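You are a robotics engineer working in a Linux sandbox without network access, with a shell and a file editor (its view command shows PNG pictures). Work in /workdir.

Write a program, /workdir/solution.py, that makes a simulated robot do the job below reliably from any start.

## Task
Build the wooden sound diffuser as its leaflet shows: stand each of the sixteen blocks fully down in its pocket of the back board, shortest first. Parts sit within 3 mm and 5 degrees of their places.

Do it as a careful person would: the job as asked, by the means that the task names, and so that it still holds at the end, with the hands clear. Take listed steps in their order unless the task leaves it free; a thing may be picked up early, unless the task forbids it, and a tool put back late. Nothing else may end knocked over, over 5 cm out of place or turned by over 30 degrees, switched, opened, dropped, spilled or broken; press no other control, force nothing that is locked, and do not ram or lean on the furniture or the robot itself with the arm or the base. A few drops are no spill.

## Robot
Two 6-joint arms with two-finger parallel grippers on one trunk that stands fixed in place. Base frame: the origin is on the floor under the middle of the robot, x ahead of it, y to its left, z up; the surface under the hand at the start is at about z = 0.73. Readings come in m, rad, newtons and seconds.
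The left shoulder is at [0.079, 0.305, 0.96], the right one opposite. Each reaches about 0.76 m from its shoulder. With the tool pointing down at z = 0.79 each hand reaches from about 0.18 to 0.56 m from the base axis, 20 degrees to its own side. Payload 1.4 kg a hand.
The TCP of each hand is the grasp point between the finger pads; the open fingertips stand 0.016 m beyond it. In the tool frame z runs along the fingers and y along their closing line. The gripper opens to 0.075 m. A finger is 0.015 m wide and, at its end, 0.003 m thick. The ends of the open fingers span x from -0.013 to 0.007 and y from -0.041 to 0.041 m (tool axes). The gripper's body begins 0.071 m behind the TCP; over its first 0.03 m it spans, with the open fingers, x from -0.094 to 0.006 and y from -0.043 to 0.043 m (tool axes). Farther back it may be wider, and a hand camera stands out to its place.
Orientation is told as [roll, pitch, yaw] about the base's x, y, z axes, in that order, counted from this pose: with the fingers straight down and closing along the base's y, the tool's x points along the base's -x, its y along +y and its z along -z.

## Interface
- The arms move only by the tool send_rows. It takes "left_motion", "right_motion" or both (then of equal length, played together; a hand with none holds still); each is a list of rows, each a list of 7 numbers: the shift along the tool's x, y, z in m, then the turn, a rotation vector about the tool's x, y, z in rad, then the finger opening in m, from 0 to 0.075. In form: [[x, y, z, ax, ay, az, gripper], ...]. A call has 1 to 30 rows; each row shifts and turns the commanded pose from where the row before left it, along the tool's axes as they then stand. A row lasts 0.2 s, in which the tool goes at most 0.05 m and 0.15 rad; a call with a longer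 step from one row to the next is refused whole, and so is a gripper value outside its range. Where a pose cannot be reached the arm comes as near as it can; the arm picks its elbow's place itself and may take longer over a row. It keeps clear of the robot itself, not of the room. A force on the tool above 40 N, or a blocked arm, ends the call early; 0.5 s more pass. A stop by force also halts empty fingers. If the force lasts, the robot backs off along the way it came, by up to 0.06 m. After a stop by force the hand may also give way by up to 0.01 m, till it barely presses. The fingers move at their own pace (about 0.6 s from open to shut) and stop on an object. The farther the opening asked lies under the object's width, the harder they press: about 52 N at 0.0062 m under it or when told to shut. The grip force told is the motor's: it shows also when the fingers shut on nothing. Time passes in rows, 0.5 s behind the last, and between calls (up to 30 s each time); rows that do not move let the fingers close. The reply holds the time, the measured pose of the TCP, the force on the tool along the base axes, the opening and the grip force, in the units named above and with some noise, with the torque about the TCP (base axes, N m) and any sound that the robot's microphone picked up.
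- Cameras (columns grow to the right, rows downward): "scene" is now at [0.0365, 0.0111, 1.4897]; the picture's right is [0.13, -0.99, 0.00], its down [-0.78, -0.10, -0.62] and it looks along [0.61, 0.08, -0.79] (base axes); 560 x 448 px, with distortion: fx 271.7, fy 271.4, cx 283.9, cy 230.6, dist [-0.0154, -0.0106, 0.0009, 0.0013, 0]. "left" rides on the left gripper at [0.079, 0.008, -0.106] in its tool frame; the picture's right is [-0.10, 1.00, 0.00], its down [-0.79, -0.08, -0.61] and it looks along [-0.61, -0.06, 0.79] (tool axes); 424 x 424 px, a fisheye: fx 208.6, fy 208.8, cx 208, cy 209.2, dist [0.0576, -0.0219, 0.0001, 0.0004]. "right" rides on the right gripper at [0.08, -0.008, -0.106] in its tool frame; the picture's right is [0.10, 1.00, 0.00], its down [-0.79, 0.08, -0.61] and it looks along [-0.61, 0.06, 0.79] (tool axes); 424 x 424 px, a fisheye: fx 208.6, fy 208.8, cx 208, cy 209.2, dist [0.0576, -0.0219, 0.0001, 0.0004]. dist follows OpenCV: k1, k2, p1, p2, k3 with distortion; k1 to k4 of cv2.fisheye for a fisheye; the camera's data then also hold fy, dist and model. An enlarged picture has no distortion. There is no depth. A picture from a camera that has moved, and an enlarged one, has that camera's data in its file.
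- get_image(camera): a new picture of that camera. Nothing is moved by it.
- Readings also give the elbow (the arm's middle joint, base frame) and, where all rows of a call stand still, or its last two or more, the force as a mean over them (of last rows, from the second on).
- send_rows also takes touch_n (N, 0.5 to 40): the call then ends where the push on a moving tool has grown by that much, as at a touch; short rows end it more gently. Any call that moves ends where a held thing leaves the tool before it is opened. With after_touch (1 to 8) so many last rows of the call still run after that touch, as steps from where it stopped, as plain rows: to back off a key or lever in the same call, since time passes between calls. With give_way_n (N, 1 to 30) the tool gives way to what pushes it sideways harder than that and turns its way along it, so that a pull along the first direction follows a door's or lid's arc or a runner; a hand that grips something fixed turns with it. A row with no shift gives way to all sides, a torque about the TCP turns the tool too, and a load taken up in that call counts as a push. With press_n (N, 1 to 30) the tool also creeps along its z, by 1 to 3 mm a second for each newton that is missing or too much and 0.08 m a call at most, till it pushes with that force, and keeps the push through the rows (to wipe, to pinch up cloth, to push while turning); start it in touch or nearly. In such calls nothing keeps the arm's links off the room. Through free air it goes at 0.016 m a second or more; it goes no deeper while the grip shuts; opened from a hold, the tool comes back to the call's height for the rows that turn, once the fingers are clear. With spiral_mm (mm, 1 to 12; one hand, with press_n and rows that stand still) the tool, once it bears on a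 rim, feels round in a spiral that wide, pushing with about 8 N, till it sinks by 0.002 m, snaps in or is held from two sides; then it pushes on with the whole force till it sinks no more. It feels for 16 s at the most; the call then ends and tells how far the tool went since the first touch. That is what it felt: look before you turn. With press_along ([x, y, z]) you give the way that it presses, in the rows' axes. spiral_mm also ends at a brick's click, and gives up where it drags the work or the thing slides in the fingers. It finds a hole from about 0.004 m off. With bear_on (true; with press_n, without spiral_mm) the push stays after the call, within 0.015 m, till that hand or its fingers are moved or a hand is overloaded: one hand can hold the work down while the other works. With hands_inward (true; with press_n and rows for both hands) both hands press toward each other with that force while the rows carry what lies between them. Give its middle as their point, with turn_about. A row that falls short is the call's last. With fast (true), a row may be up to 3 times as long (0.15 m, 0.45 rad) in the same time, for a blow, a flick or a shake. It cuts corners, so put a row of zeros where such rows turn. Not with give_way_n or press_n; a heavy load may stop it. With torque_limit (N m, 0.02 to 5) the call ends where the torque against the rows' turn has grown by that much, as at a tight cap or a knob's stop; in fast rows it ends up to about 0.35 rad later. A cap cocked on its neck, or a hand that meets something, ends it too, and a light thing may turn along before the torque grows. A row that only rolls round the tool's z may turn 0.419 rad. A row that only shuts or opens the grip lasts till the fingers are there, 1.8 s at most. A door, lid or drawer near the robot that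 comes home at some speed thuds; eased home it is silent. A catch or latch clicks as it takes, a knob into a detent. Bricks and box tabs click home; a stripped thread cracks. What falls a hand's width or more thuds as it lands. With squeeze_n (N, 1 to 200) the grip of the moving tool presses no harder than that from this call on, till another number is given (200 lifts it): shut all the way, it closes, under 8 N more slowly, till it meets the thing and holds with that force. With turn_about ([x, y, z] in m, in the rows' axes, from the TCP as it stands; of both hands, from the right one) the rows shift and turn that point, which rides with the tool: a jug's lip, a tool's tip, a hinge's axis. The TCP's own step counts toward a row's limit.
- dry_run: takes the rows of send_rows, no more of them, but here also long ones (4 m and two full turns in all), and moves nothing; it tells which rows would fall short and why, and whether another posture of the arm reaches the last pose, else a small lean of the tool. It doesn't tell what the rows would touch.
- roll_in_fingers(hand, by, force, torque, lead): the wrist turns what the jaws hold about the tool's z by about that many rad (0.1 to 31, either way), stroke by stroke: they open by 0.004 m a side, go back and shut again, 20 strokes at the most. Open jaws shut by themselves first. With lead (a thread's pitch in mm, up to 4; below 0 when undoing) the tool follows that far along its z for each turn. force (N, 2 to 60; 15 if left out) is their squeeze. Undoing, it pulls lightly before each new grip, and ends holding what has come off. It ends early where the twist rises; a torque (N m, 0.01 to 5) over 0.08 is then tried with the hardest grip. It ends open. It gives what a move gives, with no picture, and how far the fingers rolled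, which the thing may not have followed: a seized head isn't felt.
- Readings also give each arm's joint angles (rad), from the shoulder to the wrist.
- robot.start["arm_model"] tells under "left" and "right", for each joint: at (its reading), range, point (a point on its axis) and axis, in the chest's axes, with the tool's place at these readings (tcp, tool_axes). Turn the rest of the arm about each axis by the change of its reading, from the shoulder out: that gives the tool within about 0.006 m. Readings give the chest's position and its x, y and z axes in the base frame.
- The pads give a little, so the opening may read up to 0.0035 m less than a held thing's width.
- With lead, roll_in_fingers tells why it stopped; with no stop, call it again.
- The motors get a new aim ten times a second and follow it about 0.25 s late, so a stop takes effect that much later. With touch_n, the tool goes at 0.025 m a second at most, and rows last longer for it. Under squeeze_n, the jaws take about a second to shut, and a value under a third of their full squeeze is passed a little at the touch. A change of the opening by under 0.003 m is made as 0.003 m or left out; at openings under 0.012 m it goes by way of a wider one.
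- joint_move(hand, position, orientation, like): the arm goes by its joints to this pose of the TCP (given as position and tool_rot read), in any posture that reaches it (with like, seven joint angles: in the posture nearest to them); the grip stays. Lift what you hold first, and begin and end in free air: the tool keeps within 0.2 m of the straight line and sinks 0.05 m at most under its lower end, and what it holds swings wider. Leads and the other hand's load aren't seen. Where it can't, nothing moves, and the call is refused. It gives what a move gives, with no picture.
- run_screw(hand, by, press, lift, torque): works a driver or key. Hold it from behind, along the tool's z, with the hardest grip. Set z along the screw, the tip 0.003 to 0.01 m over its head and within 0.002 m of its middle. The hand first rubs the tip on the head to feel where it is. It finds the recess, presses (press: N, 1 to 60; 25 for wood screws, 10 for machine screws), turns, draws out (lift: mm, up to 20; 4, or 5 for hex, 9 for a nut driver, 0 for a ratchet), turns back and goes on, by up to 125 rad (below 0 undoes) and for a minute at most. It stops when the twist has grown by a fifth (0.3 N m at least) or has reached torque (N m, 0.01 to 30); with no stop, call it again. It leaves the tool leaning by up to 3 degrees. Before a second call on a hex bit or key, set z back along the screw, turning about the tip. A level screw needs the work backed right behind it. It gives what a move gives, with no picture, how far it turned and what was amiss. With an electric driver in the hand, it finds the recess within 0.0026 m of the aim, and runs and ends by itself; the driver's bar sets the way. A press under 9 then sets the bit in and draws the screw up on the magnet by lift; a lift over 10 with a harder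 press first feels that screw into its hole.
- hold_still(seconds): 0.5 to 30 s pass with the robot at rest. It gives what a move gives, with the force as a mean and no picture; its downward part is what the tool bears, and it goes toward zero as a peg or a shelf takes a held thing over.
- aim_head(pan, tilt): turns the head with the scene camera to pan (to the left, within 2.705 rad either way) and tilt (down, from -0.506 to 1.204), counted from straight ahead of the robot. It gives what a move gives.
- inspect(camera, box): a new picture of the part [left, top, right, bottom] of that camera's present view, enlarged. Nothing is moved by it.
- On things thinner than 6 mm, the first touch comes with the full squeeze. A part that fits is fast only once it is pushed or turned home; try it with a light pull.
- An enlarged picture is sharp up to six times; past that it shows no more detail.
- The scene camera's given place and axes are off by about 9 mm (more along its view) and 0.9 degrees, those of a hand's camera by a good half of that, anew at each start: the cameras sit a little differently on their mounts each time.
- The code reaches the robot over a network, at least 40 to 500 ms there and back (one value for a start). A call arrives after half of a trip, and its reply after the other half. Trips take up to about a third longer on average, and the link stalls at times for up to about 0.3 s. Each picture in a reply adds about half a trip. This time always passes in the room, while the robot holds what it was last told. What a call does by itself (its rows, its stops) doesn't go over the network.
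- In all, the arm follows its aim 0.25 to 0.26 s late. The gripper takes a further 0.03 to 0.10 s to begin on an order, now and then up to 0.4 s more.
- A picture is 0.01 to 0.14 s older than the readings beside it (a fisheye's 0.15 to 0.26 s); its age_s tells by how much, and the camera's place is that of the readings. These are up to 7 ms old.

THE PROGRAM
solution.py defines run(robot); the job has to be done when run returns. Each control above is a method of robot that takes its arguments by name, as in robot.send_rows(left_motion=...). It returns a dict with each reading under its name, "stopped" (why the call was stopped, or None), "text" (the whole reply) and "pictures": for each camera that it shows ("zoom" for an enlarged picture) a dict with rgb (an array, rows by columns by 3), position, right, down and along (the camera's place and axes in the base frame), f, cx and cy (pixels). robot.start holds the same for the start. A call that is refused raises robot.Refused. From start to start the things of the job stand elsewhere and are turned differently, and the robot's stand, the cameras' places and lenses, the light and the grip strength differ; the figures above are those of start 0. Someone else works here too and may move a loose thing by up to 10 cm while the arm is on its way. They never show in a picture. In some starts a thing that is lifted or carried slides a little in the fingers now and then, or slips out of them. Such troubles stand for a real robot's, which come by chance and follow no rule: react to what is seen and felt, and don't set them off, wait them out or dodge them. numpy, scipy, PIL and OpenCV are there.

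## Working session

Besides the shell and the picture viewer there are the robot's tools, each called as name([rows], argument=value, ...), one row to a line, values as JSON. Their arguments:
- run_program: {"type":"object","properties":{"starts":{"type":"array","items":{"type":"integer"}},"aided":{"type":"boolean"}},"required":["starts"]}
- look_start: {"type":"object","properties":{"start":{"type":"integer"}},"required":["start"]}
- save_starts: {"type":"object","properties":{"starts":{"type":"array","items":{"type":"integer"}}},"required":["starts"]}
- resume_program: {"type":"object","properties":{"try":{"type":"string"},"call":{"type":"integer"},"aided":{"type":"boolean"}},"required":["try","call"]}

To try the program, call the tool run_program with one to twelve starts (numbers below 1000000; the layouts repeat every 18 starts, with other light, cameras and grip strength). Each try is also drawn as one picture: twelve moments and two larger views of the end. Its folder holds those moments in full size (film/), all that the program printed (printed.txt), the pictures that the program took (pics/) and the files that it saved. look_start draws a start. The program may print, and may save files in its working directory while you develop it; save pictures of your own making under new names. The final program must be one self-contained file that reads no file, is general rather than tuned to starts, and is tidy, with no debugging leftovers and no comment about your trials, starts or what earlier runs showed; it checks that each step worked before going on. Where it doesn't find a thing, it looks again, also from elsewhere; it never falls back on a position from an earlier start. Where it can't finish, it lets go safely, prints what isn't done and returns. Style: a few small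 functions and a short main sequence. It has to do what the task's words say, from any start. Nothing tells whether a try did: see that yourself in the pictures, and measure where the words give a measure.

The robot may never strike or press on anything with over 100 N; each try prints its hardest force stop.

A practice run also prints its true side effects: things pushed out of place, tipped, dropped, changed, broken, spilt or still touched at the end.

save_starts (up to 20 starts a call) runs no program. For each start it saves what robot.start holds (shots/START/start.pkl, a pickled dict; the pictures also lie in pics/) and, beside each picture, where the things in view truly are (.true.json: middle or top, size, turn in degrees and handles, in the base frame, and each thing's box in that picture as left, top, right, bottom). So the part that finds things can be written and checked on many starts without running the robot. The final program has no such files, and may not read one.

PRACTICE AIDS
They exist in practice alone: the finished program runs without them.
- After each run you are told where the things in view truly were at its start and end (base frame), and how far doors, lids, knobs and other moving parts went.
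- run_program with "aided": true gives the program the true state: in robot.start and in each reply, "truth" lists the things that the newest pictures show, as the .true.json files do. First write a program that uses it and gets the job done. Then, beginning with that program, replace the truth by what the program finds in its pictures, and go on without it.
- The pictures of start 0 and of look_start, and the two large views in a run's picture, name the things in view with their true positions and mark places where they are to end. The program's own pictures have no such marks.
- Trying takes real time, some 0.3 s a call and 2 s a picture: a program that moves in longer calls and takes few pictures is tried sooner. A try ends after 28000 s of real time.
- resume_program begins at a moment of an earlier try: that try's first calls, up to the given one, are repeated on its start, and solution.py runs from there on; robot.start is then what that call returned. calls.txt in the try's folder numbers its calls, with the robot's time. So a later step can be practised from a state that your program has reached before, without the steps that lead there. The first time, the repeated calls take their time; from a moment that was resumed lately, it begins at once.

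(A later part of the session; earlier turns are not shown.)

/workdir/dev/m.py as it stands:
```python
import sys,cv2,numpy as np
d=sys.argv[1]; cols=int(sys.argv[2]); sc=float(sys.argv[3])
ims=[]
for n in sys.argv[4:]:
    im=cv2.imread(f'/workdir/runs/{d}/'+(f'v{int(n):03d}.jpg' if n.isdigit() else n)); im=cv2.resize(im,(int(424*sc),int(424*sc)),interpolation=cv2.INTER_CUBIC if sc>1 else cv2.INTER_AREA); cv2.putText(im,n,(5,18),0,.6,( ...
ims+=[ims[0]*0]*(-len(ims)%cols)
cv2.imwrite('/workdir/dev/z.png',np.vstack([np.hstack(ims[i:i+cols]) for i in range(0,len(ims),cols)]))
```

run_program(starts=[22,27,25,33])

```text
start 22: the program ran to its end; ended at 1227 s after 821 calls; force stops 0; side effects: none; picture: runs/020_start22/film.png
truly, at the start (base frame, m): pale diffuser block middle [0.344, -0.193, 0.745], turned -12.0 degrees; pale diffuser block middle [0.474, 0.177, 0.745], turned 137.0 degrees; pale diffuser block middle [0.315, 0.114, 0.745], turned -38.0 degrees; pale diffuser block middle [0.476, -0.212, 0.745], turned -31.0 degrees; orange diffuser block middle [0.383, 0.12, 0.755], turned -91.0 degrees; orange diffuser block middle [0.182, -0.228, 0.755], turned -156.0 degrees; orange diffuser block middle [0.185, -0.373, 0.755], turned 0.0 degrees; orange diffuser block middle [0.488, 0.011, 0.755], turned -90.0 degrees; teal diffuser block middle [0.477, -0.085, 0.765], turned 156.0 degrees; teal diffuser block middle [0.504, -0.301, 0.765], turned 82.0 degrees; teal diffuser block middle [0.253, -0.206, 0.765], turned -138.0 degrees; teal diffuser block middle [0.477, 0.094, 0.765], turned 132.0 degrees; dark diffuser block middle [0.248, -0.331, 0.775], turned 111.0 degrees; dark diffuser block middle [0.387, 0.185, 0.775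], turned -88.0 degrees; dark diffuser block middle [0.234, 0.143, 0.775], turned -19.0 degrees; dark diffuser block middle [0.411, -0.264, 0.775], turned -179.0 degrees
truly, at the end (base frame, m): pale diffuser block middle [0.253, -0.069, 0.76], turned -89.0 degrees; pale diffuser block middle [0.298, -0.025, 0.76], turned 0.0 degrees; pale diffuser block middle [0.343, 0.02, 0.76], turned -90.0 degrees; pale diffuser block middle [0.387, -0.114, 0.76], turned -91.0 degrees; orange diffuser block middle [0.387, -0.025, 0.77], turned -90.0 degrees; orange diffuser block middle [0.343, -0.114, 0.77], turned 90.0 degrees; orange diffuser block middle [0.185, -0.373, 0.755], turned 0.0 degrees; orange diffuser block middle [0.253, 0.02, 0.77], turned -90.0 degrees; teal diffuser block middle [0.477, -0.085, 0.765], turned 156.0 degrees; teal diffuser block middle [0.504, -0.301, 0.765], turned 82.0 degrees; teal diffuser block middle [0.325, -0.283, 0.765], turned -179.0 degrees; teal diffuser block middle [0.477, 0.094, 0.765], turned 132.0 degrees; dark diffuser block middle [0.34, -0.206, 0.775], turned -149.0 degrees; dark diffuser block middle [0.387, 0.185, 0.775], turned -88.0 degrees; dark diffuser block middle [0.234, 0.143, 0.775], turned -19.0 degrees; dark diffuser block middle [0.411, -0.264, 0.775], turned -179.0 degrees
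s expected.
Trying anew: the hand's camera does not show what was expected.
Trying anew: the hand's camera does not show what was expected.
Trying anew: the hand's camera does not show what was expected.
Trying anew: the hand's camera does not show what was expected.
Trying anew: the hand's camera does not show what was expected.
Trying anew: the hand's camera does not show what was expected.
Trying anew: the hand's camera does not show what was expected.
Trying anew: the hand's camera does not show what was expected.
Trying anew: the hand's camera does not show what was expected.
Trying anew: the hand's camera does not show what was expected.
Trying anew: the hand's camera does not show what was expected.
Trying anew: the hand's camera does not show what was expected.
Trying anew: the hand's camera does not show what was expected.
Trying anew: the hand's camera does not show what was expected.
Trying anew: the hand's camera does not show what was expected.
Trying anew: the hand's camera does not show what was expected.
Trying anew: the hand's camera does not show what was expected.
Trying anew: the hand's camera does not show what was expected.
Trying anew: the hand's camera does not show what was expected.
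Trying anew: the hand's camera does not show what was expected.
Trying anew: the hand's camera does not show what was expected.
Trying anew: the hand's camera does not show what was expected.
Trying anew: the hand's camera does not show what was expected.
Trying anew: the hand's camera does not show what was expected.
Trying anew: the hand's camera does not show what was expected.
Trying anew: the hand's camera does not show what was expected.
Trying anew: the hand's camera does not show what was expected.
Trying anew: the hand's camera does not show what was expected.
Trying anew: the hand's camera does not show what was expected.
Trying anew: the hand's camera does not show what was expected.
Trying anew: the hand's camera does not show what was expected.
Trying anew: the hand's camera does not show what was expected.
Trying anew: the hand's camera does not show what was expected.
Trying anew: the hand's camera does not show what was expected.
Trying anew: the hand's camera does not show what was expected.
Trying anew: the hand's camera does not show what was expected.
Trying anew: the hand's camera does not show what was expected.
Trying anew: the hand's camera does not show what was expected.
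Not done: pockets still empty: orange 1, teal 4, dark 4

start 27: the program ran to its end; ended at 1729 s after 982 calls; force stops 0; side effects: wd pale3 on the floor; wd orange3 on the floor; wd dark2 on the floor; picture: runs/020_start27/film.png
truly, at the start (base frame, m): pale diffuser block middle [0.629, -0.182, 0.745], turned 57.0 degrees; pale diffuser block middle [0.425, 0.113, 0.745], turned -79.0 degrees; pale diffuser block middle [0.336, 0.185, 0.745], turned 86.0 degrees; pale diffuser block middle [0.638, -0.107, 0.745], turned 40.0 degrees; orange diffuser block middle [0.318, 0.121, 0.755], turned 52.0 degrees; orange diffuser block middle [0.481, -0.291, 0.755], turned 84.0 degrees; orange diffuser block middle [0.542, -0.217, 0.755], turned -128.0 degrees; orange diffuser block middle [0.614, -0.021, 0.755], turned 3.0 degrees; teal diffuser block middle [0.487, 0.112, 0.765], turned -99.0 degrees; teal diffuser block middle [0.399, -0.216, 0.765], turned -173.0 degrees; teal diffuser block middle [0.4, -0.287, 0.765], turned -49.0 degrees; teal diffuser block middle [0.618, 0.071, 0.765], turned -172.0 degrees; dark diffuser block middle [0.466, -0.204, 0.775], turned -102.0 degrees; dark diffuser block middle [0.535, 0.202, 0.775], turned 13.0 degrees; dark diffuser block middle [0.405, 0.193, 0.775], turned 100.0 degrees; dark diffuser block middle [0.612, -0.305, 0.775], turned 87.0 degrees
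truly, at the end (base frame, m): pale diffuser block middle [0.536, -0.115, 0.76], turned 90.0 degrees; pale diffuser block middle [0.493, 0.02, 0.76], turned -90.0 degrees; pale diffuser block middle [0.402, -0.069, 0.76], turned 90.0 degrees; pale diffuser block middle [0.817, 0.374, 0.015], turned 152.0 degrees; orange diffuser block middle [0.318, 0.119, 0.755], turned 47.0 degrees; orange diffuser block middle [0.481, -0.291, 0.755], turned 84.0 degrees; orange diffuser block middle [0.542, -0.217, 0.755], turned -128.0 degrees; orange diffuser block middle [0.344, -0.459, 0.02], turned 47.0 degrees; teal diffuser block middle [0.487, 0.112, 0.765], turned -99.0 degrees; teal diffuser block middle [0.399, -0.216, 0.765], turned -173.0 degrees; teal diffuser block middle [0.4, -0.287, 0.765], turned -49.0 degrees; teal diffuser block middle [0.618, 0.071, 0.765], turned -172.0 degrees; dark diffuser block middle [0.466, -0.204, 0.775], turned -102.0 degrees; dark diffuser block middle [0.535, 0.202, 0.775], turned 13.0 degrees; dark diffuser block middle [0.463, 0.073, 0.02], turned 91.0 degrees; dark diffuser block middle [0.612, -0.305, 0.775], turned 87.0 degrees
Trying anew: there is no room for the hand.
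Trying anew: the block is no longer where it was.
Trying anew: the block is no longer where it was.
Trying anew: the block is no longer where it was.
Trying anew: the block is no longer where it was.
Trying anew: the fingers do not get down beside the block.
Trying anew: the fingers do not get down beside the block.
Trying anew: the fingers do not get down beside the block.
Trying anew: the fingers do not get down beside the block.
Trying anew: the fingers do not get down beside the block.
Trying anew: the fingers do not get down beside the block.
Trying anew: the block does not go into its pocket.
Not done: pockets still empty: pale 1, orange 4, teal 4, dark 4

start 25: the program ran to its end; ended at 209 s after 117 calls; force stops 0; side effects: none; picture: runs/020_start25/film.png
truly, at the start (base frame, m): pale diffuser block middle [0.578, -0.244, 0.745], turned 151.0 degrees; pale diffuser block middle [0.437, 0.209, 0.745], turned -83.0 degrees; pale diffuser block middle [0.357, 0.22, 0.745], turned -162.0 degrees; pale diffuser block middle [0.659, -0.318, 0.745], turned 123.0 degrees; orange diffuser block middle [0.521, 0.202, 0.755], turned -74.0 degrees; orange diffuser block middle [0.471, -0.327, 0.755], turned -179.0 degrees; orange diffuser block middle [0.274, -0.352, 0.755], turned -114.0 degrees; orange diffuser block middle [0.435, 0.101, 0.755], turned -108.0 degrees; teal diffuser block middle [0.5, 0.113, 0.765], turned -87.0 degrees; teal diffuser block middle [0.482, -0.246, 0.765], turned 165.0 degrees; teal diffuser block middle [0.298, -0.23, 0.765], turned -140.0 degrees; teal diffuser block middle [0.585, 0.096, 0.765], turned 176.0 degrees; dark diffuser block middle [0.392, -0.211, 0.775], turned -177.0 degrees;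 dark diffuser block middle [0.599, 0.172, 0.775], turned -9.0 degrees; dark diffuser block middle [0.338, 0.147, 0.775], turned 55.0 degrees; dark diffuser block middle [0.575, -0.012, 0.775], turned 6.0 degrees
truly, at the end (base frame, m): pale diffuser block middle [0.487, -0.114, 0.76], turned 179.0 degrees; pale diffuser block middle [0.353, -0.07, 0.76], turned 179.0 degrees; pale diffuser block middle [0.443, 0.02, 0.76], turned -180.0 degrees; pale diffuser block middle [0.659, -0.318, 0.745], turned 123.0 degrees; orange diffuser block middle [0.521, 0.202, 0.755], turned -74.0 degrees; orange diffuser block middle [0.471, -0.327, 0.755], turned -179.0 degrees; orange diffuser block middle [0.274, -0.352, 0.755], turned -114.0 degrees; orange diffuser block middle [0.435, 0.101, 0.755], turned -108.0 degrees; teal diffuser block middle [0.5, 0.113, 0.765], turned -87.0 degrees; teal diffuser block middle [0.482, -0.246, 0.765], turned 165.0 degrees; teal diffuser block middle [0.298, -0.23, 0.765], turned -140.0 degrees; teal diffuser block middle [0.585, 0.096, 0.765], turned 176.0 degrees; dark diffuser block middle [0.392, -0.211, 0.775], turned -177.0 degrees; dark diffuser block middle [0.599, 0.172, 0.775], turned -9.0 degrees; dark diffuser block middle [0.338, 0.147, 0.775], turned 55.0 degrees; dark diffuser block middle [0.575, -0.012, 0.775], turned 6.0 degrees
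Not done: pockets still empty: pale 1, orange 4, teal 4, dark 4

start 33: the program ran to its end; ended at 1141 s after 655 calls; force stops 0; side effects: none; picture: runs/020_start33/film.png
truly, at the start (base frame, m): pale diffuser block middle [0.352, -0.144, 0.745], turned -82.0 degrees; pale diffuser block middle [0.359, 0.25, 0.745], turned -34.0 degrees; pale diffuser block middle [0.284, 0.226, 0.745], turned 117.0 degrees; pale diffuser block middle [0.233, -0.171, 0.745], turned 3.0 degrees; orange diffuser block middle [0.49, 0.244, 0.755], turned 33.0 degrees; orange diffuser block middle [0.386, -0.233, 0.755], turned 136.0 degrees; orange diffuser block middle [0.189, -0.258, 0.755], turned -10.0 degrees; orange diffuser block middle [0.473, 0.004, 0.755], turned 140.0 degrees; teal diffuser block middle [0.412, 0.169, 0.765], turned -30.0 degrees; teal diffuser block middle [0.491, -0.108, 0.765], turned 155.0 degrees; teal diffuser block middle [0.29, -0.227, 0.765], turned 87.0 degrees; teal diffuser block middle [0.491, 0.125, 0.765], turned 155.0 degrees; dark diffuser block middle [0.479, -0.189, 0.775], turned 49.0 degrees; dark diffuser block middle [0.333, 0.156, 0.775], turned 133.0 degrees; dark diffuser block middle [0.197, 0.182, 0.775], turned -25.0 degrees; dark diffuser block middle [0.482, -0.277, 0.775], turned 142.0 degrees
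truly, at the end (base frame, m): pale diffuser block middle [0.253, -0.02, 0.76], turned -89.0 degrees; pale diffuser block middle [0.298, 0.025, 0.76], turned -180.0 degrees; pale diffuser block middle [0.343, 0.07, 0.76], turned 90.0 degrees; pale diffuser block middle [0.388, -0.064, 0.76], turned -90.0 degrees; orange diffuser block middle [0.387, 0.025, 0.77], turned 0.0 degrees; orange diffuser block middle [0.253, 0.07, 0.77], turned -90.0 degrees; orange diffuser block middle [0.298, -0.019, 0.77], turned 0.0 degrees; orange diffuser block middle [0.342, -0.065, 0.77], turned -180.0 degrees; teal diffuser block middle [0.388, -0.02, 0.78], turned -90.0 degrees; teal diffuser block middle [0.342, 0.025, 0.78], turned 90.0 degrees; teal diffuser block middle [0.298, 0.07, 0.78], turned 90.0 degrees; teal diffuser block middle [0.253, -0.064, 0.78], turned 90.0 degrees; dark diffuser block middle [0.479, -0.189, 0.775], turned 49.0 degrees; dark diffuser block middle [0.333, 0.156, 0.775], turned 133.0 degrees; dark diffuser block middle [0.297, -0.064, 0.79], turned 0.0 degrees; dark diffuser block middle [0.343, -0.019, 0.79], turned -180.0 degrees
Not done: pockets still empty: orange 2, dark 2
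```

```bash
cd /workdir; dev/lg 020_start27 "travel\|review" | head -120 | cut -c1-170
```

```text
6 p2 board [478.69 -32.93 755.84 0.84 -0.07 0.55] [477.36 -32.84 758. 0. 0. 0.55] [0.99 1.06 1.09]
6 p6 discovered 16 [np.int64(3), np.int64(1), np.int64(2), np.int64(0), np.int64(0), np.int64(2), np.int64(3), np.int64(1), np.int64(2), np.int64(0), np.int64(1), np.int6
21 p7 calibrate left 1.0 [-3.38 1.38 -4.07 -0. -0.01 -0.] [-1.94 -25.67 6.01 -1.98 -1.11 -1.23]
21 p8 look left score 0.90 fix [-0.6 -0.4 0.1 -0.2 0.1 -0.]
31 p9 calibrate right 0.975 [-6.3 -1.48 -0.16 0.04 0. -0.02] [3.17 8.55 1.66 4.65 -1.27 -2.35]
31 p10 look right score 0.87 fix [-0.3 0.5 0. 0.1 -0. 0.]
37 p12 survey 0 16 {} 
37 p12 MOVE pale left 4 4.8 [0.43 0.13 0.74] lean 25
42 p13 look left score 0.90 fix [-1.9 -0.9 0.9 0.7 0.2 -0.2]
42 p13 REPLANNED 4.919524404510348
45 p14 look left score 0.84 fix [0.4 0.9 1.5 -0.2 -0. -0.2]
45 p14 REPLANNED 5.302802100264932
49 p15 look left score 0.88 fix [-0.1 -0. 0.3 -0. 0.1 0.2]
52 p16 look left score 0.92 fix [0.2 -2.7 0.2 0.3 0.3 0.2]
55 p16 trim 1 [0.45 -0.06 2.52]
58 p16 margin 0.004 at grasp [2.7 1.9 -0.8 -0. 0.1 0.2]
62 p17 held kept 0.95 [-1. -1.2 -0.1] slid 1.00 [-1. -1.2 -0.4] 
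68 p18 look left score 0.86 fix [-1.3 3.9 1.8 -0.5 -0.2 -0.2]
68 p19 held kept 0.90 [0.1 -0. -0.] slid 0.95 [-1.8 2.6 -0.4] 
71 p20 look left score 0.90 fix [-0.8 0.2 0.4 0. 0.1 -0.1]
74 p20 trim 1 [0.03 0.03 0.27]
76 p20 hover [2. -1.6 5.4 -0.8 -0.2 -0.] landed [-0.6 0.6 -4.1]
78 p20 PUSHED [0.7 1.3 -13.4 -0.2 0.5 0.2]
89 p22 survey 1 15 {} 
89 p22 MOVE pale right 14 3.0 [0.65 -0.09 0.74] lean 35
95 p23 look right score 0.81 fix [-0.6 0. 0.9 -0.3 0.2 0.4]
95 p23 REPLANNED inf
95 p23 MISHAP there is no room for the hand
101 p25 survey 1 15 {} 
101 p25 MOVE pale right 3 1.7 [0.64 -0.17 0.74] lean 35
107 p26 look right score 0.78 fix [-1.9 -1.4 1.4 -0.3 0.2 -0.2]
111 p27 look right score 0.86 fix [-3. -2.4 1.6 -0.1 0. -0.1]
111 p27 trim 0 [1.2 -0.17 -12.05]
114 p27 margin 0.016 at grasp [0.7 1. -1. -0.2 0. -0.]
118 p28 held kept 0.95 [-0.4 -0.5 0.1] slid 0.95 [-0.4 -0.8 0.8] 
122 p29 look right score 0.89 fix [4.3 -0.9 0.6 0.5 0.3 0.2]
122 p30 held kept 0.95 [0.2 0. -0.] slid 1.00 [-1. 1.9 -0.6] 
125 p31 look right score 0.90 fix [-1.1 -0. -1.6 0.1 0. -0.2]
130 p31 trim 2 [0.54 -0.13 -1.62]
132 p31 hover [2.8 1.1 7.3 0.7 -0.7 0.1] landed [-1. 0.2 -2.1]
135 p31 PUSHED [-0.5 -0.4 -13.6 0.5 0.4 -0.]
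146 p33 survey 2 14 {} 
146 p33 MOVE dark left None 1.7 [0.41 0.21 0.77] lean 10
153 p34 look left score 0.81 fix [0.2 -1.6 -2.5 0.4 -0.2 0.1]
156 p35 look left score 0.94 fix [0.5 -1.1 -0.1 -0.3 -0.2 0.2]
156 p35 trim 0 [0.2 1.14 8.21]
160 p35 margin 0.016 at grasp [1.9 0.2 1.1 -0.1 -0.1 0.2]
164 p36 held kept 0.95 [-0.2 -1. -0.] slid 0.95 [-1.6 -0.4 1.] 
170 p37 look left score 0.95 fix [1.7 1.4 2.9 -0.7 0.8 -0.4]
170 p38 held kept 0.90 [0.1 0.2 -0.1] slid 0.95 [-0.5 0.1 0.5] 
175 p38 set down [-1.2 1. -8.8 0.1 0.1 0.1]
185 p39 LOST dark [0.24 0.05 0.77] 0.39 0.88
185 p43 suspect dark [0.45 0.21 0.75] []
185 p44 suspect dark [0.25 0.04 0.75] []
185 p45 suspect dark [0.42 0.22 0.75] []
185 p46 suspect dark [0.43 0.19 0.75] []
185 p47 suspect dark [0.39 0.2 0.75] []
185 p48 suspect dark [0.47 0.24 0.75] []
185 p49 suspect dark [0.27 0.06 0.75] []
185 p50 suspect dark [0.47 0.19 0.75] []
203 p51 look left score 0.81 fix [-2.9 -1. -4. 0. -0.2 0.]
203 p52 suspect dark [0.47 0.25 0.75] []
203 p53 suspect dark [0.21 0.32 0.75] []
203 p54 suspect dark [0.38 0.32 0.75] []
203 p55 suspect dark [0.23 0.33 0.75] []
203 p56 suspect dark [0.23 0.32 0.75] []
203 p57 suspect dark [0.23 0.34 0.75] []
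203 p58 suspect dark [0.4 0.37 0.75] []
203 p59 suspect dark [0.22 0.3 0.75] []
203 p59 swept left 0.3 0.16 {3: np.int64(1)}
220 p60 look right score 0.79 fix [-3.5 6.8 3.9 -0.9 0.1 0.5]
220 p61 suspect dark [0.45 -0.43 0.81] []
220 p62 suspect dark [0.45 -0.44 0.81] []
220 p63 suspect dark [0.46 -0.42 0.82] []
220 p64 suspect dark [0.76 -0.34 0.77] []
220 p65 suspect dark [0.48 -0.39 0.79] []
220 p66 suspect dark [0.43 -0.43 0.78] []
220 p67 suspect dark [0.42 -0.43 0.79] []
220 p68 suspect dark [0.62 -0.39 0.78] []
220 p68 swept right 0.3 0.16 {3: np.int64(1)}
238 p69 look left score 0.77 fix [2.2 -0.5 -5.1 -0.6 -0.1 -0.1]
238 p70 suspect dark [0.24 -0.35 0.88] []
238 p71 suspect dark [0.23 -0.36 0.84] []
238 p72 suspect dark [0.23 -0.36 0.86] []
238 p73 suspect dark [0.16 0.25 0.75] []
238 p74 suspect dark [0.16 0.28 0.75] []
238 p75 suspect dark [0.23 -0.35 0.83] []
238 p76 suspect dark [0.21 -0.36 0.83] []
238 p77 suspect dark [0.25 0.36 0.75] []
238 p77 swept left 0.26 0.3 {3: np.int64(1)}
257 p78 look right score 0.73 fix [5.6 3.4 -2.2 0.7 -0.9 0.4]
257 p79 suspect dark [0.38 0.4 0.75] [np.float64(0.72)]
257 p80 suspect dark [0.42 -0.46 0.78] [np.float64(0.72)]
257 p81 suspect dark [0.36 0.4 0.75] [np.float64(0.72), np.float64(0.68)]
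257 p82 suspect dark [0.27 -0.24 0.75] [np.float64(0.72), np.float64(0.68)]
257 p83 suspect dark [0.3 -0.12 0.75] [np.float64(0.72), np.float64(0.68)]
257 p84 suspect dark [0.35 0.28 0.75] [np.float64(0.72), np.float64(0.68)]
257 p85 suspect dark [0.33 0.4 0.75] [np.float64(0.72), np.float64(0.68)]
257 p86 suspect dark [0.31 -0.08 0.75] [np.float64(0.72), np.float64(0.68)]
257 p86 FOUND dark [0.36 0.35 0.75] [0.94 0.35 0.02]
257 p86 swept right 0.26 0.3 {}
272 p86 survey 2 14 {} 
272 p86 MOVE dark left None 1.3 [0.36 0.35 0.75] lean -55
276 p87 look left score 0.66 fix [0.6 8.9 3.4 1.3 -0.8 0.2]
276 p87 LOST dark [0.36 0.35 0.75] 0.38 1.00
276 p87 MISHAP the block is no longer where it was
281 p92 suspect dark [0.36 -0.04 0.76] []
281 p93 suspect dark [0.38 -0.14 0.76] []
281 p94 suspect dark [0.36 -0.09 0.76] []
292 p95 look left score 0.79 fix [2.7 2.1 -4.9 -0.8 0.4 -0.2]
292 p96 suspect dark [0.22 0.32 0.75] []
292 p97 suspect dark [0.47 0.25 0.75] []
292 p98 suspect dark [0.23 0.34 0.75] []
292 p99 suspect dark [0.37 0.32 0.75] []
292 p100 suspect dark [0.23 0.34 0.75] []
292 p101 suspect dark [0.23 0.33 0.75] []
292 p102 suspect dark [0.49 0.26 0.75] []
292 p103 suspect dark [0.3 0.34 0.75] []
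292 p103 swept left 0.3 0.16 {3: np.int64(1)}
311 p104 look right score 0.79 fix [-2. -0.5 4.1 -0.6 0.8 -0.4]
```

View /workdir/runs/020_start27/film.png

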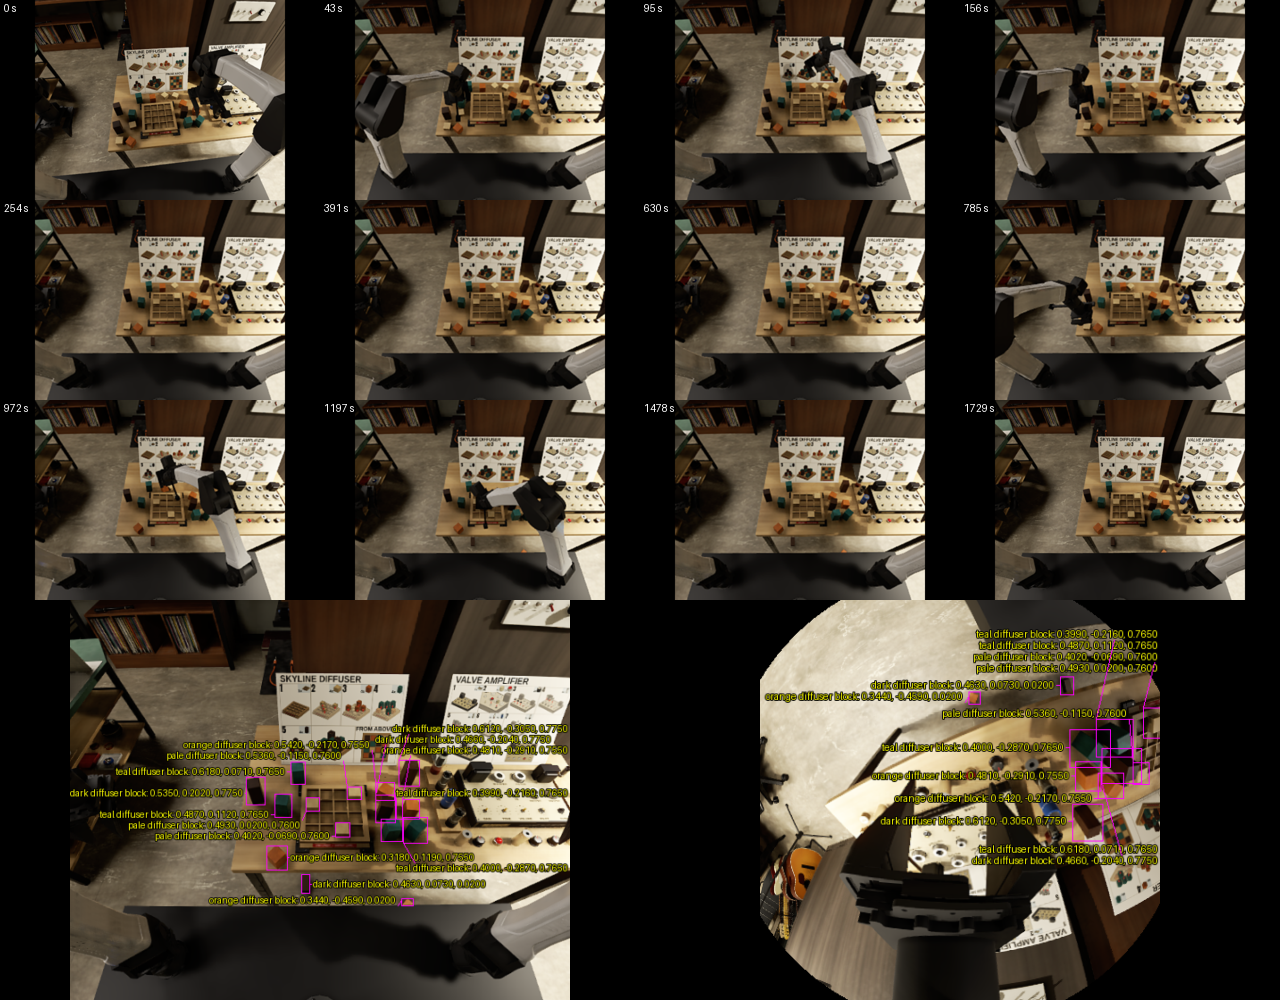

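```bash
cd /workdir && dev/lg 020_start27 "travel\|review\|suspect\|swept\|look\|trim\|held" | sed -n '22,95p' | cut -c1-150
```

```text
146 p33 MOVE dark left None 1.7 [0.41 0.21 0.77] lean 10
160 p35 margin 0.016 at grasp [1.9 0.2 1.1 -0.1 -0.1 0.2]
175 p38 set down [-1.2 1. -8.8 0.1 0.1 0.1]
185 p39 LOST dark [0.24 0.05 0.77] 0.39 0.88
257 p86 FOUND dark [0.36 0.35 0.75] [0.94 0.35 0.02]
272 p86 survey 2 14 {} 
272 p86 MOVE dark left None 1.3 [0.36 0.35 0.75] lean -55
276 p87 LOST dark [0.36 0.35 0.75] 0.38 1.00
276 p87 MISHAP the block is no longer where it was
348 p130 FOUND dark [0.33 0.41 0.76] [0.7 0.71 -0.01]
364 p130 survey 2 14 {} 
364 p130 MOVE dark right None 1.9 [0.33 0.41 0.76] lean -55
373 p131 LOST dark [0.33 0.41 0.76] 0.07 1.00
373 p131 MISHAP the block is no longer where it was
456 p176 FOUND dark [0.36 0.41 0.75] [-0.19 0.98 -0.]
471 p176 survey 2 14 {} 
471 p176 MOVE dark left None 1.3 [0.36 0.41 0.75] lean -55
474 p177 LOST dark [0.36 0.41 0.75] 0.23 1.00
474 p177 MISHAP the block is no longer where it was
528 p211 FOUND dark [0.22 -0.31 0.88] [0.01 0.97 0.24]
544 p211 survey 2 14 {} 
544 p211 MOVE dark right None 1.4 [0.22 -0.31 0.88] lean -55
548 p212 LOST dark [0.22 -0.31 0.88] 0.00 0.88
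548 p212 MISHAP the block is no longer where it was
589 p227 survey 2 14 {} 
589 p227 MOVE pale right 9 1.9 [0.65 -0.09 0.74] lean 25
616 p229 margin 0.012 at grasp [5.2 -31.3 -16. -5.1 -2.1 2.6]
616 p229 MISHAP the fingers do not get down beside the block
623 p230 LOST dark [0.43 -0.46 0.75] 0.42 0.67
623 p230 LOST pale [0.65 -0.09 0.74] 0.44 1.00
697 p262 survey 2 14 {} 
697 p262 MOVE pale right 14 2.0 [0.64 -0.06 0.74] lean 15
729 p264 margin 0.008 at grasp [9.9 -36.8 -17.2 -8.3 -3.3 2.3]
729 p264 MISHAP the fingers do not get down beside the block
737 p266 survey 2 14 {} 
737 p266 MOVE pale left 9 2.3 [0.64 -0.06 0.74] lean 15
771 p268 margin 0.008 at grasp [100. -31.6 -39. -2.1 -6.2 0.6]
771 p268 MISHAP the fingers do not get down beside the block
778 p272 survey 2 14 {} 
778 p272 MOVE pale left 14 0.9 [0.34 0.2 0.74] lean 15
788 p274 LOST orange [0.32 0.13 0.75] 0.36 0.94
792 p274 margin 0.016 at grasp [1.1 -1.6 0. 0.2 0.1 0.1]
818 p278 hover [1.5 -1.3 4. -0. -0.9 -0.1] landed [0.1 0.3 -0.1]
820 p278 PUSHED [-1.8 -1.2 -12.5 0.2 -0.3 -0.3]
832 p282 survey 3 13 {} 
832 p282 MOVE orange right None 2.9 [0.63 -0.01 0.76] lean 10
867 p284 margin 0.016 at grasp [74.5 -21.7 -9.4 -1.4 -5. 0.2]
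867 p284 MISHAP the fingers do not get down beside the block
875 p286 survey 3 13 {} 
875 p286 MOVE orange right None 2.9 [0.63 -0.01 0.75] lean 10
908 p288 margin 0.016 at grasp [-20.5 -62. -8. -8.7 2.9 1.4]
908 p288 MISHAP the fingers do not get down beside the block
916 p290 survey 3 13 {} 
916 p290 MOVE orange right None 2.8 [0.63 -0.01 0.75] lean 10
950 p292 margin 0.016 at grasp [34.2 87.6 1.4 0.8 0.1 -0.5]
950 p292 MISHAP the fingers do not get down beside the block
958 p293 LOST orange [0.63 -0.01 0.75] 0.40 1.00
958 p297 FOUND orange [0.62 -0.02 0.76] [-0. 0.78 0.62]
958 p297 survey 3 13 {} 
958 p297 MOVE orange right None 2.3 [0.62 -0.02 0.76] lean -15
980 p299 margin 0.008 at grasp [-0. -2.8 -0.8 -0. 0.4 0.2]
997 p302 set down [1.1 -0.6 -8.8 -0.2 -0.3 -0.1]
1008 p303 LOST orange [0.24 -0.05 0.76] 0.00 0.88
1146 p377 survey 3 12 {1: np.int64(1)} 
1146 p377 MOVE pale right 9 3.0 [0.64 -0.06 0.74] lean 35
1162 p379 margin 0.016 at grasp [7.8 2.5 3.1 -0.6 1. 0.]
1181 p383 hover [2.7 2.4 6.8 1.1 -0.1 -0.] landed [0. -0.1 -1.6]
1184 p383 RIM [1. -0.9 -7.4 0.2 0.5 -0.3]
1199 p386 hover [1.6 1.7 5.6 1.3 0.3 0.2] landed [-0.7 0.1 -0.1]
1202 p386 RIM [0.6 -1.6 -2.2 0.2 0.1 -0.1]
1214 p389 hover [2.8 2. 7.5 0.3 -0.8 0.1] landed [0.6 0.2 0.2]
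1217 p389 RIM [5.7 1.1 -0.9 -0.2 -1.6 0.1]
1227 p392 hover [2.5 2.4 7.8 0.8 -0.4 0.1] landed [0.1 0.1 0.2]
1230 p392 RIM [5.8 1.2 -1. 0.1 -0.7 0.3]
```

```bash
cd /workdir && dev/lg 020_start33 "travel\|review\|suspect\|look\|trim\|held\|survey\|margin" | cut -c1-130 | head -90; grep review runs/020_start33/dbg.txt | tail -4 | cut -c1-330
```

```text
7 p2 board [317.64 -6.74 750.85 -0.91 0.19 -0.94] [314.83 -6.68 758. 0. 0. -0.94] [1.36 1.4 1.4]
7 p6 discovered 15 [np.int64(3), np.int64(1), np.int64(2), np.int64(0), np.int64(0), np.int64(2), np.int64(3), np.int64(1), np.int
22 p7 calibrate left 1.0 [-6.03 6.45 4.42 0.02 0. -0.02] [11.98 -8.09 -3.3 -3.23 0.28 1.46]
32 p9 calibrate right 0.975 [-1.08 0.55 -4.38 0.02 -0. -0.01] [3.66 9.81 2.48 0.59 1.13 -0.04]
50 p21 swept left 0.3 0.16 {1: 1}
58 p23 FOUND orange [0.18 -0.27 0.75] [-0. -0. 1.]
58 p23 swept right 0.3 0.16 {}
65 p23 MOVE pale left 4 1.7 [0.28 0.22 0.74] lean 20
97 p29 hover [2.6 -2.2 5.1 -0.7 -0.6 0.1] landed [-0. -1. -2.8]
100 p29 PUSHED [1.4 -1.2 -12.7 -0.1 0.1 -0.1]
111 p30 LOST teal [0.41 0.16 0.76] 0.41 1.00
111 p33 MOVE pale left 9 1.1 [0.36 0.24 0.74] lean 10
149 p39 hover [2.6 -2.7 5.1 -0.9 -0.5 -0.] landed [-0.3 0.7 -2.2]
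151 p39 PUSHED [0.6 1.1 -12.2 0.3 0.2 0.1]
162 p41 MOVE pale left 14 1.2 [0.35 -0.15 0.74] lean 20
198 p47 hover [1.2 -2.1 3.3 -1.1 -0.1 -0.1] landed [0. -0.2 -1.7]
200 p47 RIM [0.3 0.2 -3.2 -0.5 0. -0.]
212 p50 hover [1.3 -1.8 3.6 -0.8 -0.1 0.] landed [-0. 0.6 -1.1]
215 p50 PUSHED [-0.5 0.1 -12.7 -0.1 0.5 -0.2]
226 p52 MOVE pale right 3 0.9 [0.22 -0.18 0.74] lean 10
238 p54 SHORT 0 rad)
right joints allow a turn about the tool's z of: [0.698, 0.0]
chest position: [0.0001, 0.0002, 0.9599]
chest axes: [[1.0, 0.0, 0.0], [0.0, 1.0, 0.0], [0.0, 0.0, 1.0]]
head pan, tilt: [0.0, 1.0]
258 p58 hover [4.6 3.4 9.8 0.4 -1.5 0.1] landed [-0.3 -0.3 -1.9]
260 p58 RIM [2. 0.9 -3.6 -0.3 -0.7 -0.]
276 p61 hover [4.4 2.1 8.7 0.3 -1.3 -0.1] landed [-0.6 -0.9 -1.4]
279 p61 PUSHED [-0.4 -0.3 -12.3 -0.5 -0.1 -0.2]
290 p63 MOVE orange right 10 3.1 [0.18 -0.27 0.75] lean -15
327 p69 hover [3.8 3.3 7.2 0.8 -0.9 -0.1] landed [-0.1 0. -3.3]
330 p69 PUSHED [1.4 0.9 -14.4 -0.2 0.3 -0.1]
340 p71 MOVE orange left 7 1.0 [0.47 -0.01 0.76] lean 15
346 p72 LOST orange [0.38 -0.24 0.75] 0.00 1.00
374 p77 hover [1.6 -2.2 6.2 -0.7 0. 0.1] landed [-0.8 0.5 -1.5]
376 p77 RIM [-0.8 0.3 -2.6 0. 0.6 0.]
390 p80 hover [1.8 -2.6 5.4 -0.7 -0.4 -0.1] landed [-0.2 0.3 -2.3]
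392 p80 PUSHED [1. 0.1 -13.6 0.2 0. -0.1]
403 p84 MOVE orange right 12 0.8 [0.38 -0.24 0.76] lean 20
438 p90 hover [1.5 2.6 5.3 0.4 -1.3 -0.3] landed [-0.1 -0. -2.]
441 p90 PUSHED [0.2 1. -12.9 -0.3 -0.9 -0.2]
452 p92 MOVE orange left 1 0.8 [0.49 0.23 0.75] lean 20
482 p98 hover [2. -1.4 4.5 -0.4 -0.8 0.1] landed [0.6 0.3 -1.9]
485 p98 PUSHED [0.5 0.4 -13.5 0.3 -0.4 0.1]
495 p100 MOVE teal right 5 0.8 [0.48 -0.12 0.76] lean 15
534 p106 hover [1.2 1.4 4.6 0.4 -0.2 0.1] landed [-0.4 -0.5 -1.9]
537 p106 PUSHED [0.1 -0.4 -13. -0.4 0.2 0.]
547 p108 MOVE teal right 8 1.1 [0.28 -0.24 0.76] lean 15
587 p114 hover [0.5 1.2 3.4 0.2 -0.5 0.1] landed [-0.5 -0.5 -1.5]
589 p114 PUSHED [-0.3 0.5 -12.5 -0.2 -0.2 0.]
600 p116 MOVE teal left 2 0.9 [0.44 0.16 0.76] lean 10
638 p122 hover [1. -1.6 2.5 0. -0.7 0.] landed [-0.2 0.2 -1.5]
641 p122 PUSHED [-0.2 -1.3 -13.2 0.3 -0.4 -0.]
651 p124 MOVE teal left 15 0.8 [0.49 0.11 0.76] lean 15
685 p130 hover [0.7 -1.5 2.7 -0.5 -0.5 0.1] landed [0. 0.2 -2.1]
688 p130 PUSHED [0.9 0.2 -14. 0. -0.2 0.2]
698 p132 MOVE dark right 11 1.2 [0.19 0.17 0.77] lean 3
705 p133 REPLANNED 1.7988107791250165
736 p139 hover [2.9 1.7 5. 0.9 0.5 -0.1] landed [-1.3 -1.5 -2.2]
739 p139 PUSHED [0.5 0.2 -13.7 0.1 1.4 -0.1]
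747 p141 MOVE dark right 6 1.1 [0.47 -0.29 0.77] lean 3
795 p147 hover [0.4 0.5 4. 0.6 -0.8 0.1] landed [0.2 0.4 3.7]
798 p147 RIM [-0.7 -0.9 -7.1 0.4 -0.8 0.1]
811 p150 hover [1.8 1.5 2.7 0.4 -0.3 0.1] landed [-0.4 -0.8 -3.]
814 p150 PUSHED [0.4 -0.3 -13.2 -0.2 0.2 -0.]
823 p152 UNSEATED 7
823 p152 UNSEATED 10
829 p155 swept left 0.3 0.16 {1: np.int64(2)}
838 p157 FOUND orange [0.34 -0.07 0.77] [0. 0.01 1.]
838 p164 swept right 0.3 0.16 {1: np.int64(1)}
853 p166 swept left 0.26 0.3 {1: np.int64(1)}
860 p168 swept right 0.26 0.3 {1: np.int64(1)}
868 p171 swept left 0.45 0.14 {1: np.int64(1)}
878 p180 swept right 0.45 0.14 {1: np.int64(1)}
892 p181 swept left 0.45 0.3 {1: np.int64(1)}
898 p190 swept right 0.45 0.3 {1: np.int64(1)}
911 p192 swept left 0.36 0.32 {1: np.int64(1)}
918 p198 swept right 0.36 0.32 {1: np.int64(1)}
931 p203 swept left 0.3 0.16 {1: np.int64(1)}
940 p210 swept right 0.3 0.16 {1: np.int64(1)}
953 p211 swept left 0.26 0.3 {1: np.int64(1)}
959 p213 swept right 0.26 0.3 {1: np.int64(1)}
967 p216 swept left 0.45 0.14 {1: np.int64(1)}
977 p225 swept right 0.45 0.14 {1: np.int64(1)}
992 p226 swept left 0.45 0.3 {1: np.int64(1)}
998 p235 swept right 0.45 0.3 {1: np.int64(1)}
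1011 p244 swept left 0.36 0.32 {1: np.int64(1)}
1023 p251 swept right 0.36 0.32 {1: np.int64(1)}
1038 p256 swept left 0.3 0.16 {1: np.int64(1)}
1046 p264 swept right 0.3 0.16 {1: np.int64(1)}
747 p141 review 1:0.81/0.41/1.0 2:0.88/0.69/1.1 3:0.73/0.38/1.1 4:0.71/0.34/1.2 5:0.86/0.78/2.2 7:0.73/0.38/1.5 8:0.74/0.75/1.3 9:0.64/0.69/2.9 10:0.88/0.69/4.3 11:0.79/0.66/4.1 12:0.79/0.78/4.3 14:0.78/0.62/3.7 15:0.75/0.78/2.9
823 p152 review 1:0.81/0.41/0.9 2:0.77/0.31/2.0 3:0.65/0.38/1.1 4:0.79/0.34/1.1 5:0.79/0.78/3.0 6:0.87/0.62/3.6 7:0.20/0.47/1.8 8:0.78/0.75/2.4 9:0.56/0.69/2.6 10:0.87/0.62/5.7 11:0.79/0.66/2.4 12:0.79/0.78/4.3 14:0.74/0.62/3.3 15:0.75/0.78/3.2
925 p200 review 1:0.81/0.41/1.0 2:0.77/0.31/2.1 3:0.65/0.38/1.1 4:0.71/0.34/1.1 5:0.79/0.78/2.6 6:0.88/0.69/3.9 7?:0.00/0.00/0.8 8:0.78/0.75/2.3 9:0.56/0.69/2.4 10?:0.87/0.62/5.7 11:0.75/0.66/2.2 12:0.79/0.78/4.3 14:0.70/0.62/3.2 15:0.79/0.78/2.8
1032 p253 review 1:0.81/0.41/1.0 2:0.77/0.31/2.1 3:0.65/0.38/1.1 4:0.71/0.34/1.1 5:0.79/0.78/2.8 6:0.88/0.69/3.9 7?:0.00/0.00/0.8 8:0.78/0.75/2.3 9:0.56/0.69/2.7 10?:0.87/0.62/5.6 11:0.79/0.66/2.4 12:0.79/0.78/4.3 14:0.70/0.62/3.0 15:0.71/0.78/2.5
```

```bash
cd /workdir && dev/lg 020_start27 "travel\|review\|suspect\|swept\|trim" | awk '$1>=1184' | cut -c1-150 | head -48; echo; dev/lg 020_start22 "travel\|review\|suspect\|trim\|held\|survey\|margin\|hover" | cut -c1-130 | awk '$1>330' | head -40
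```

```text
1184 p383 RIM [1. -0.9 -7.4 0.2 0.5 -0.3]
1186 p384 look right score 0.84 fix [1.8 1.4 0.3 0.2 0.1 -0.1]
1186 p385 held kept 0.65 [-1.1 1.6 -0.1] slid 1.00 [-2.5 4.4 1.9] SLID
1190 p386 look right score 0.87 fix [-2.4 -1.3 -0.4 -0.1 -0.2 0.2]
1199 p386 hover [1.6 1.7 5.6 1.3 0.3 0.2] landed [-0.7 0.1 -0.1]
1202 p386 RIM [0.6 -1.6 -2.2 0.2 0.1 -0.1]
1204 p387 look right score 0.83 fix [2.7 1.6 0.2 0. 0.2 -0.3]
1204 p388 held kept 1.00 [-1.1 2. 0.] slid 1.00 [-3. 5.3 -1.7] 
1207 p389 look right score 0.87 fix [-1.2 1. -1.2 -0.2 -0.2 -0.]
1214 p389 hover [2.8 2. 7.5 0.3 -0.8 0.1] landed [0.6 0.2 0.2]
1217 p389 RIM [5.7 1.1 -0.9 -0.2 -1.6 0.1]
1219 p390 look right score 0.86 fix [1.8 -0.5 1. 0.1 0.1 -0.1]
1219 p391 held kept 1.00 [-0.8 0.7 -0.1] slid 1.00 [-2.1 9. 14.3] 
1222 p392 look right score 0.89 fix [-1.8 0.3 -1.3 -0.1 -0.1 0.1]
1227 p392 hover [2.5 2.4 7.8 0.8 -0.4 0.1] landed [0.1 0.1 0.2]
1230 p392 RIM [5.8 1.2 -1. 0.1 -0.7 0.3]
1232 p393 look right score 0.84 fix [1.5 -0.6 1.4 0.1 0.2 -0.]
1232 p394 held kept 0.89 [1.6 0.5 0.1] slid 1.00 [1. 2.3 0.3] 
1235 p395 look right score 0.87 fix [-2.9 -1.6 0. 0.1 -0.1 0.3]
1251 p395 hover [1.2 1.1 3.7 1.2 0.3 0.1] landed [-0.4 0.3 -0.7]
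1253 p395 RIM [-0.5 -1.2 -7.6 0.7 0.3 -0.]
1256 p396 look right score 0.84 fix [2.7 1.7 0. 0. 0.2 -0.3]
1256 p397 held kept 0.70 [-1.2 2.7 -0.] slid 1.00 [-5.1 9.4 -0.] 
1259 p398 look right score 0.89 fix [-0.8 0.9 -0.9 -0.3 -0.2 0.1]
1264 p398 hover [2. 2. 6.4 0.7 -0.5 -0.1] landed [1.1 1.2 2.1]
1266 p398 RIM [4.4 5.7 1.1 1. -1. -0.]
1269 p399 look right score 0.85 fix [1.1 -1.2 0.9 0.3 0.3 -0.1]
1269 p400 held kept 0.89 [0.4 -0.3 0.] slid 0.94 [-0.6 1.2 0.1] 
1272 p401 look right score 0.89 fix [-2.5 -1. -0.5 0. -0.2 0.2]
1281 p401 hover [1.8 1.3 5.1 1. -0.3 -0.1] landed [-0.4 0. -0.7]
1284 p401 RIM [0.4 -2. -2.5 0.5 -0.1 -0.1]
1286 p401 MISHAP the block does not go into its pocket
1296 p402 look right score 0.68 fix [4.6 -1. 0.2 -0.8 0.8 0.2]
1296 p403 held kept 0.75 [-1. 0.4 -0.] slid 1.00 [-2.9 4.1 0.4] 
1302 p403 set down [-0.8 -2.5 -0.5 -0.4 -0.5 -0.4]
1314 p404 LOST pale [0.29 -0.03 0.74] 0.21 1.00
1327 p409 look left score 0.77 fix [3.6 5.4 2.2 -0.3 0.4 0.2]
1339 p413 look right score 0.72 fix [-4. 7. -6.1 -0.6 0.3 1.2]
1355 p422 look left score 0.64 fix [1.6 2.9 -2.5 0.2 0.1 0.2]
1362 p423 look right score 0.72 fix [8.9 4.7 -2.7 0.6 -0.9 0.4]
1373 p428 look left score 0.77 fix [-0.6 -9.9 -0.1 0.3 0.1 0.2]
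1388 p436 look right score 0.72 fix [-2.9 0.9 8.9 -0.6 0.1 -0.8]
1403 p445 look left score 0.72 fix [2.3 -0.2 -1. 0.1 -0.4 -0.3]
1417 p454 look right score 0.76 fix [-1.1 0.8 -0.6 -0.2 -0.4 0.1]
1431 p463 look left score 0.80 fix [0.1 -1.5 -0. 0.1 0.2 -0.3]
1445 p472 look right score 0.83 fix [-1. 0.6 2.5 -0.4 -0.5 0.]
1456 p480 survey 3 12 {1: np.int64(1)} 
1456 p481 LOST pale [0.6 -0.41 0.74] 0.48 0.88

338 p87 look left score 0.96 fix [-0.9 -2.5 2.4 -0.1 0.6 -0.2]
342 p89 look left score 0.98 fix [-0.6 -1.7 -0.1 -0.1 -0. 0.3]
351 p89 PUSHED [-1.2 -1. -12.4 0. -0.8 -0.2]
361 p91 MOVE teal right None 3.0 [0.24 -0.21 0.76] lean 10
367 p92 look right score 0.94 fix [0.1 3. 1.6 0.2 -0.4 -0.1]
370 p93 look right score 0.95 fix [-0.2 1. -0.5 0. -0. -0.1]
381 p95 look right score 0.94 fix [0.5 1.5 -0.5 -0.5 0.2 -0.3]
386 p96 set down [0.3 1.9 0.2 0.3 -0.2 0.4]
395 p98 MOVE orange right 7 1.6 [0.17 -0.23 0.76] lean -15
399 p99 look right score 0.98 fix [-4.4 -1.3 -0. -0.1 -0.2 0.4]
399 p99 REPLANNED 6.938690049856129
402 p100 look right score 0.90 fix [-0.9 0.3 -0.8 0.1 -0. -0.]
405 p101 look right score 0.82 fix [0.3 -0.6 -0.2 -0. -0.2 -0.2]
423 p103 look right score 0.87 fix [-2.4 -4.4 -0.1 0.2 -0.2 0.]
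426 p105 look right score 0.89 fix [-1.1 0.7 0.2 0.2 0.2 0.2]
438 p105 PUSHED [-1.8 0.6 -14.5 0.5 0.6 -0.1]
447 p107 MOVE dark right None 2.7 [0.23 -0.34 0.77] lean 15
451 p108 look right score 0.93 fix [1.9 2.3 -2.9 -0.3 0.4 0.4]
454 p109 look right score 0.97 fix [1.2 0.7 -0.2 -0.4 -0.2 -0.4]
468 p111 look right score 0.86 fix [2.5 -3.9 1. 0.3 0.3 0.4]
473 p112 set down [-1. -0.9 -0.4 -0.1 0.2 -0.1]
482 p114 MOVE orange right 10 1.9 [0.17 -0.38 0.75] lean 10
486 p115 look right score 0.87 fix [2.7 -0.2 -5.3 0.4 -0.5 0.7]
489 p116 look right score 0.00 fix [-0. 0. -0. -0. 0. -0.]
489 p116 MISHAP the hand's camera does not show what was expected
494 p118 MOVE orange right 10 3.4 [0.17 -0.38 0.75] lean 10
498 p119 look right score 0.84 fix [-0.4 1.5 2.9 -0.2 -0.3 0.1]
500 p120 look right score 0.00 fix [0. 0. 0. 0. 0. -0.]
500 p120 MISHAP the hand's camera does not show what was expected
505 p122 MOVE orange right 10 4.9 [0.17 -0.38 0.75] lean 10
509 p123 look right score 0.84 fix [2.1 -0.1 -1.5 0.2 -0.4 0.2]
512 p124 look right score 0.00 fix [0. 0. -0. 0. 0. -0.]
512 p124 MISHAP the hand's camera does not show what was expected
517 p126 MOVE orange right 10 6.4 [0.17 -0.38 0.75] lean 10
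520 p127 look right score 0.84 fix [2.6 -0.9 -2.2 0.3 -0.3 0.1]
524 p128 look right score 0.00 fix [0. -0. 0. -0. -0. -0.]
524 p128 MISHAP the hand's camera does not show what was expected
528 p130 MOVE orange right 10 7.9 [0.17 -0.38 0.75] lean 10
532 p131 look right score 0.85 fix [-2.3 1.5 3.5 -0.2 -0.1 -0.1]
535 p132 look right score 0.00 fix [0. 0. -0. -0. -0. -0.]
```

```bash
cd /workdir && python dev/m.py 020_start22 2 1.2 115 116 && cp dev/z.png dev/z2.png && python dev/m.py 020_start27 3 1.0 380 382 383 385 388 391 && dev/lg 020_start27 | grep " p38[0-3] " | cut -c1-150
```

```text
1166 p380 held kept 0.89 [-1.1 -1.7 0.1] slid 1.00 [-0.7 -2.6 1.1] 
1166 p380 travel right lifts [0. 12.65 7.14 18.12 10.5] tries 1 lack -15.0
1171 p381 look right score 0.86 fix [1.2 -2.6 2. -0.5 -1.1 0.4]
1171 p382 held kept 1.00 [0.1 0.1 0.] slid 1.00 [-1.1 1.7 0.] 
1174 p383 look right score 0.87 fix [-1. -0.3 -0.5 -0.2 -0.2 0.1]
1179 p383 trim 2 [-0.23 -0.11 0.9]
1181 p383 hover [2.7 2.4 6.8 1.1 -0.1 -0.] landed [0. -0.1 -1.6]
1184 p383 RIM [1. -0.9 -7.4 0.2 0.5 -0.3]
```

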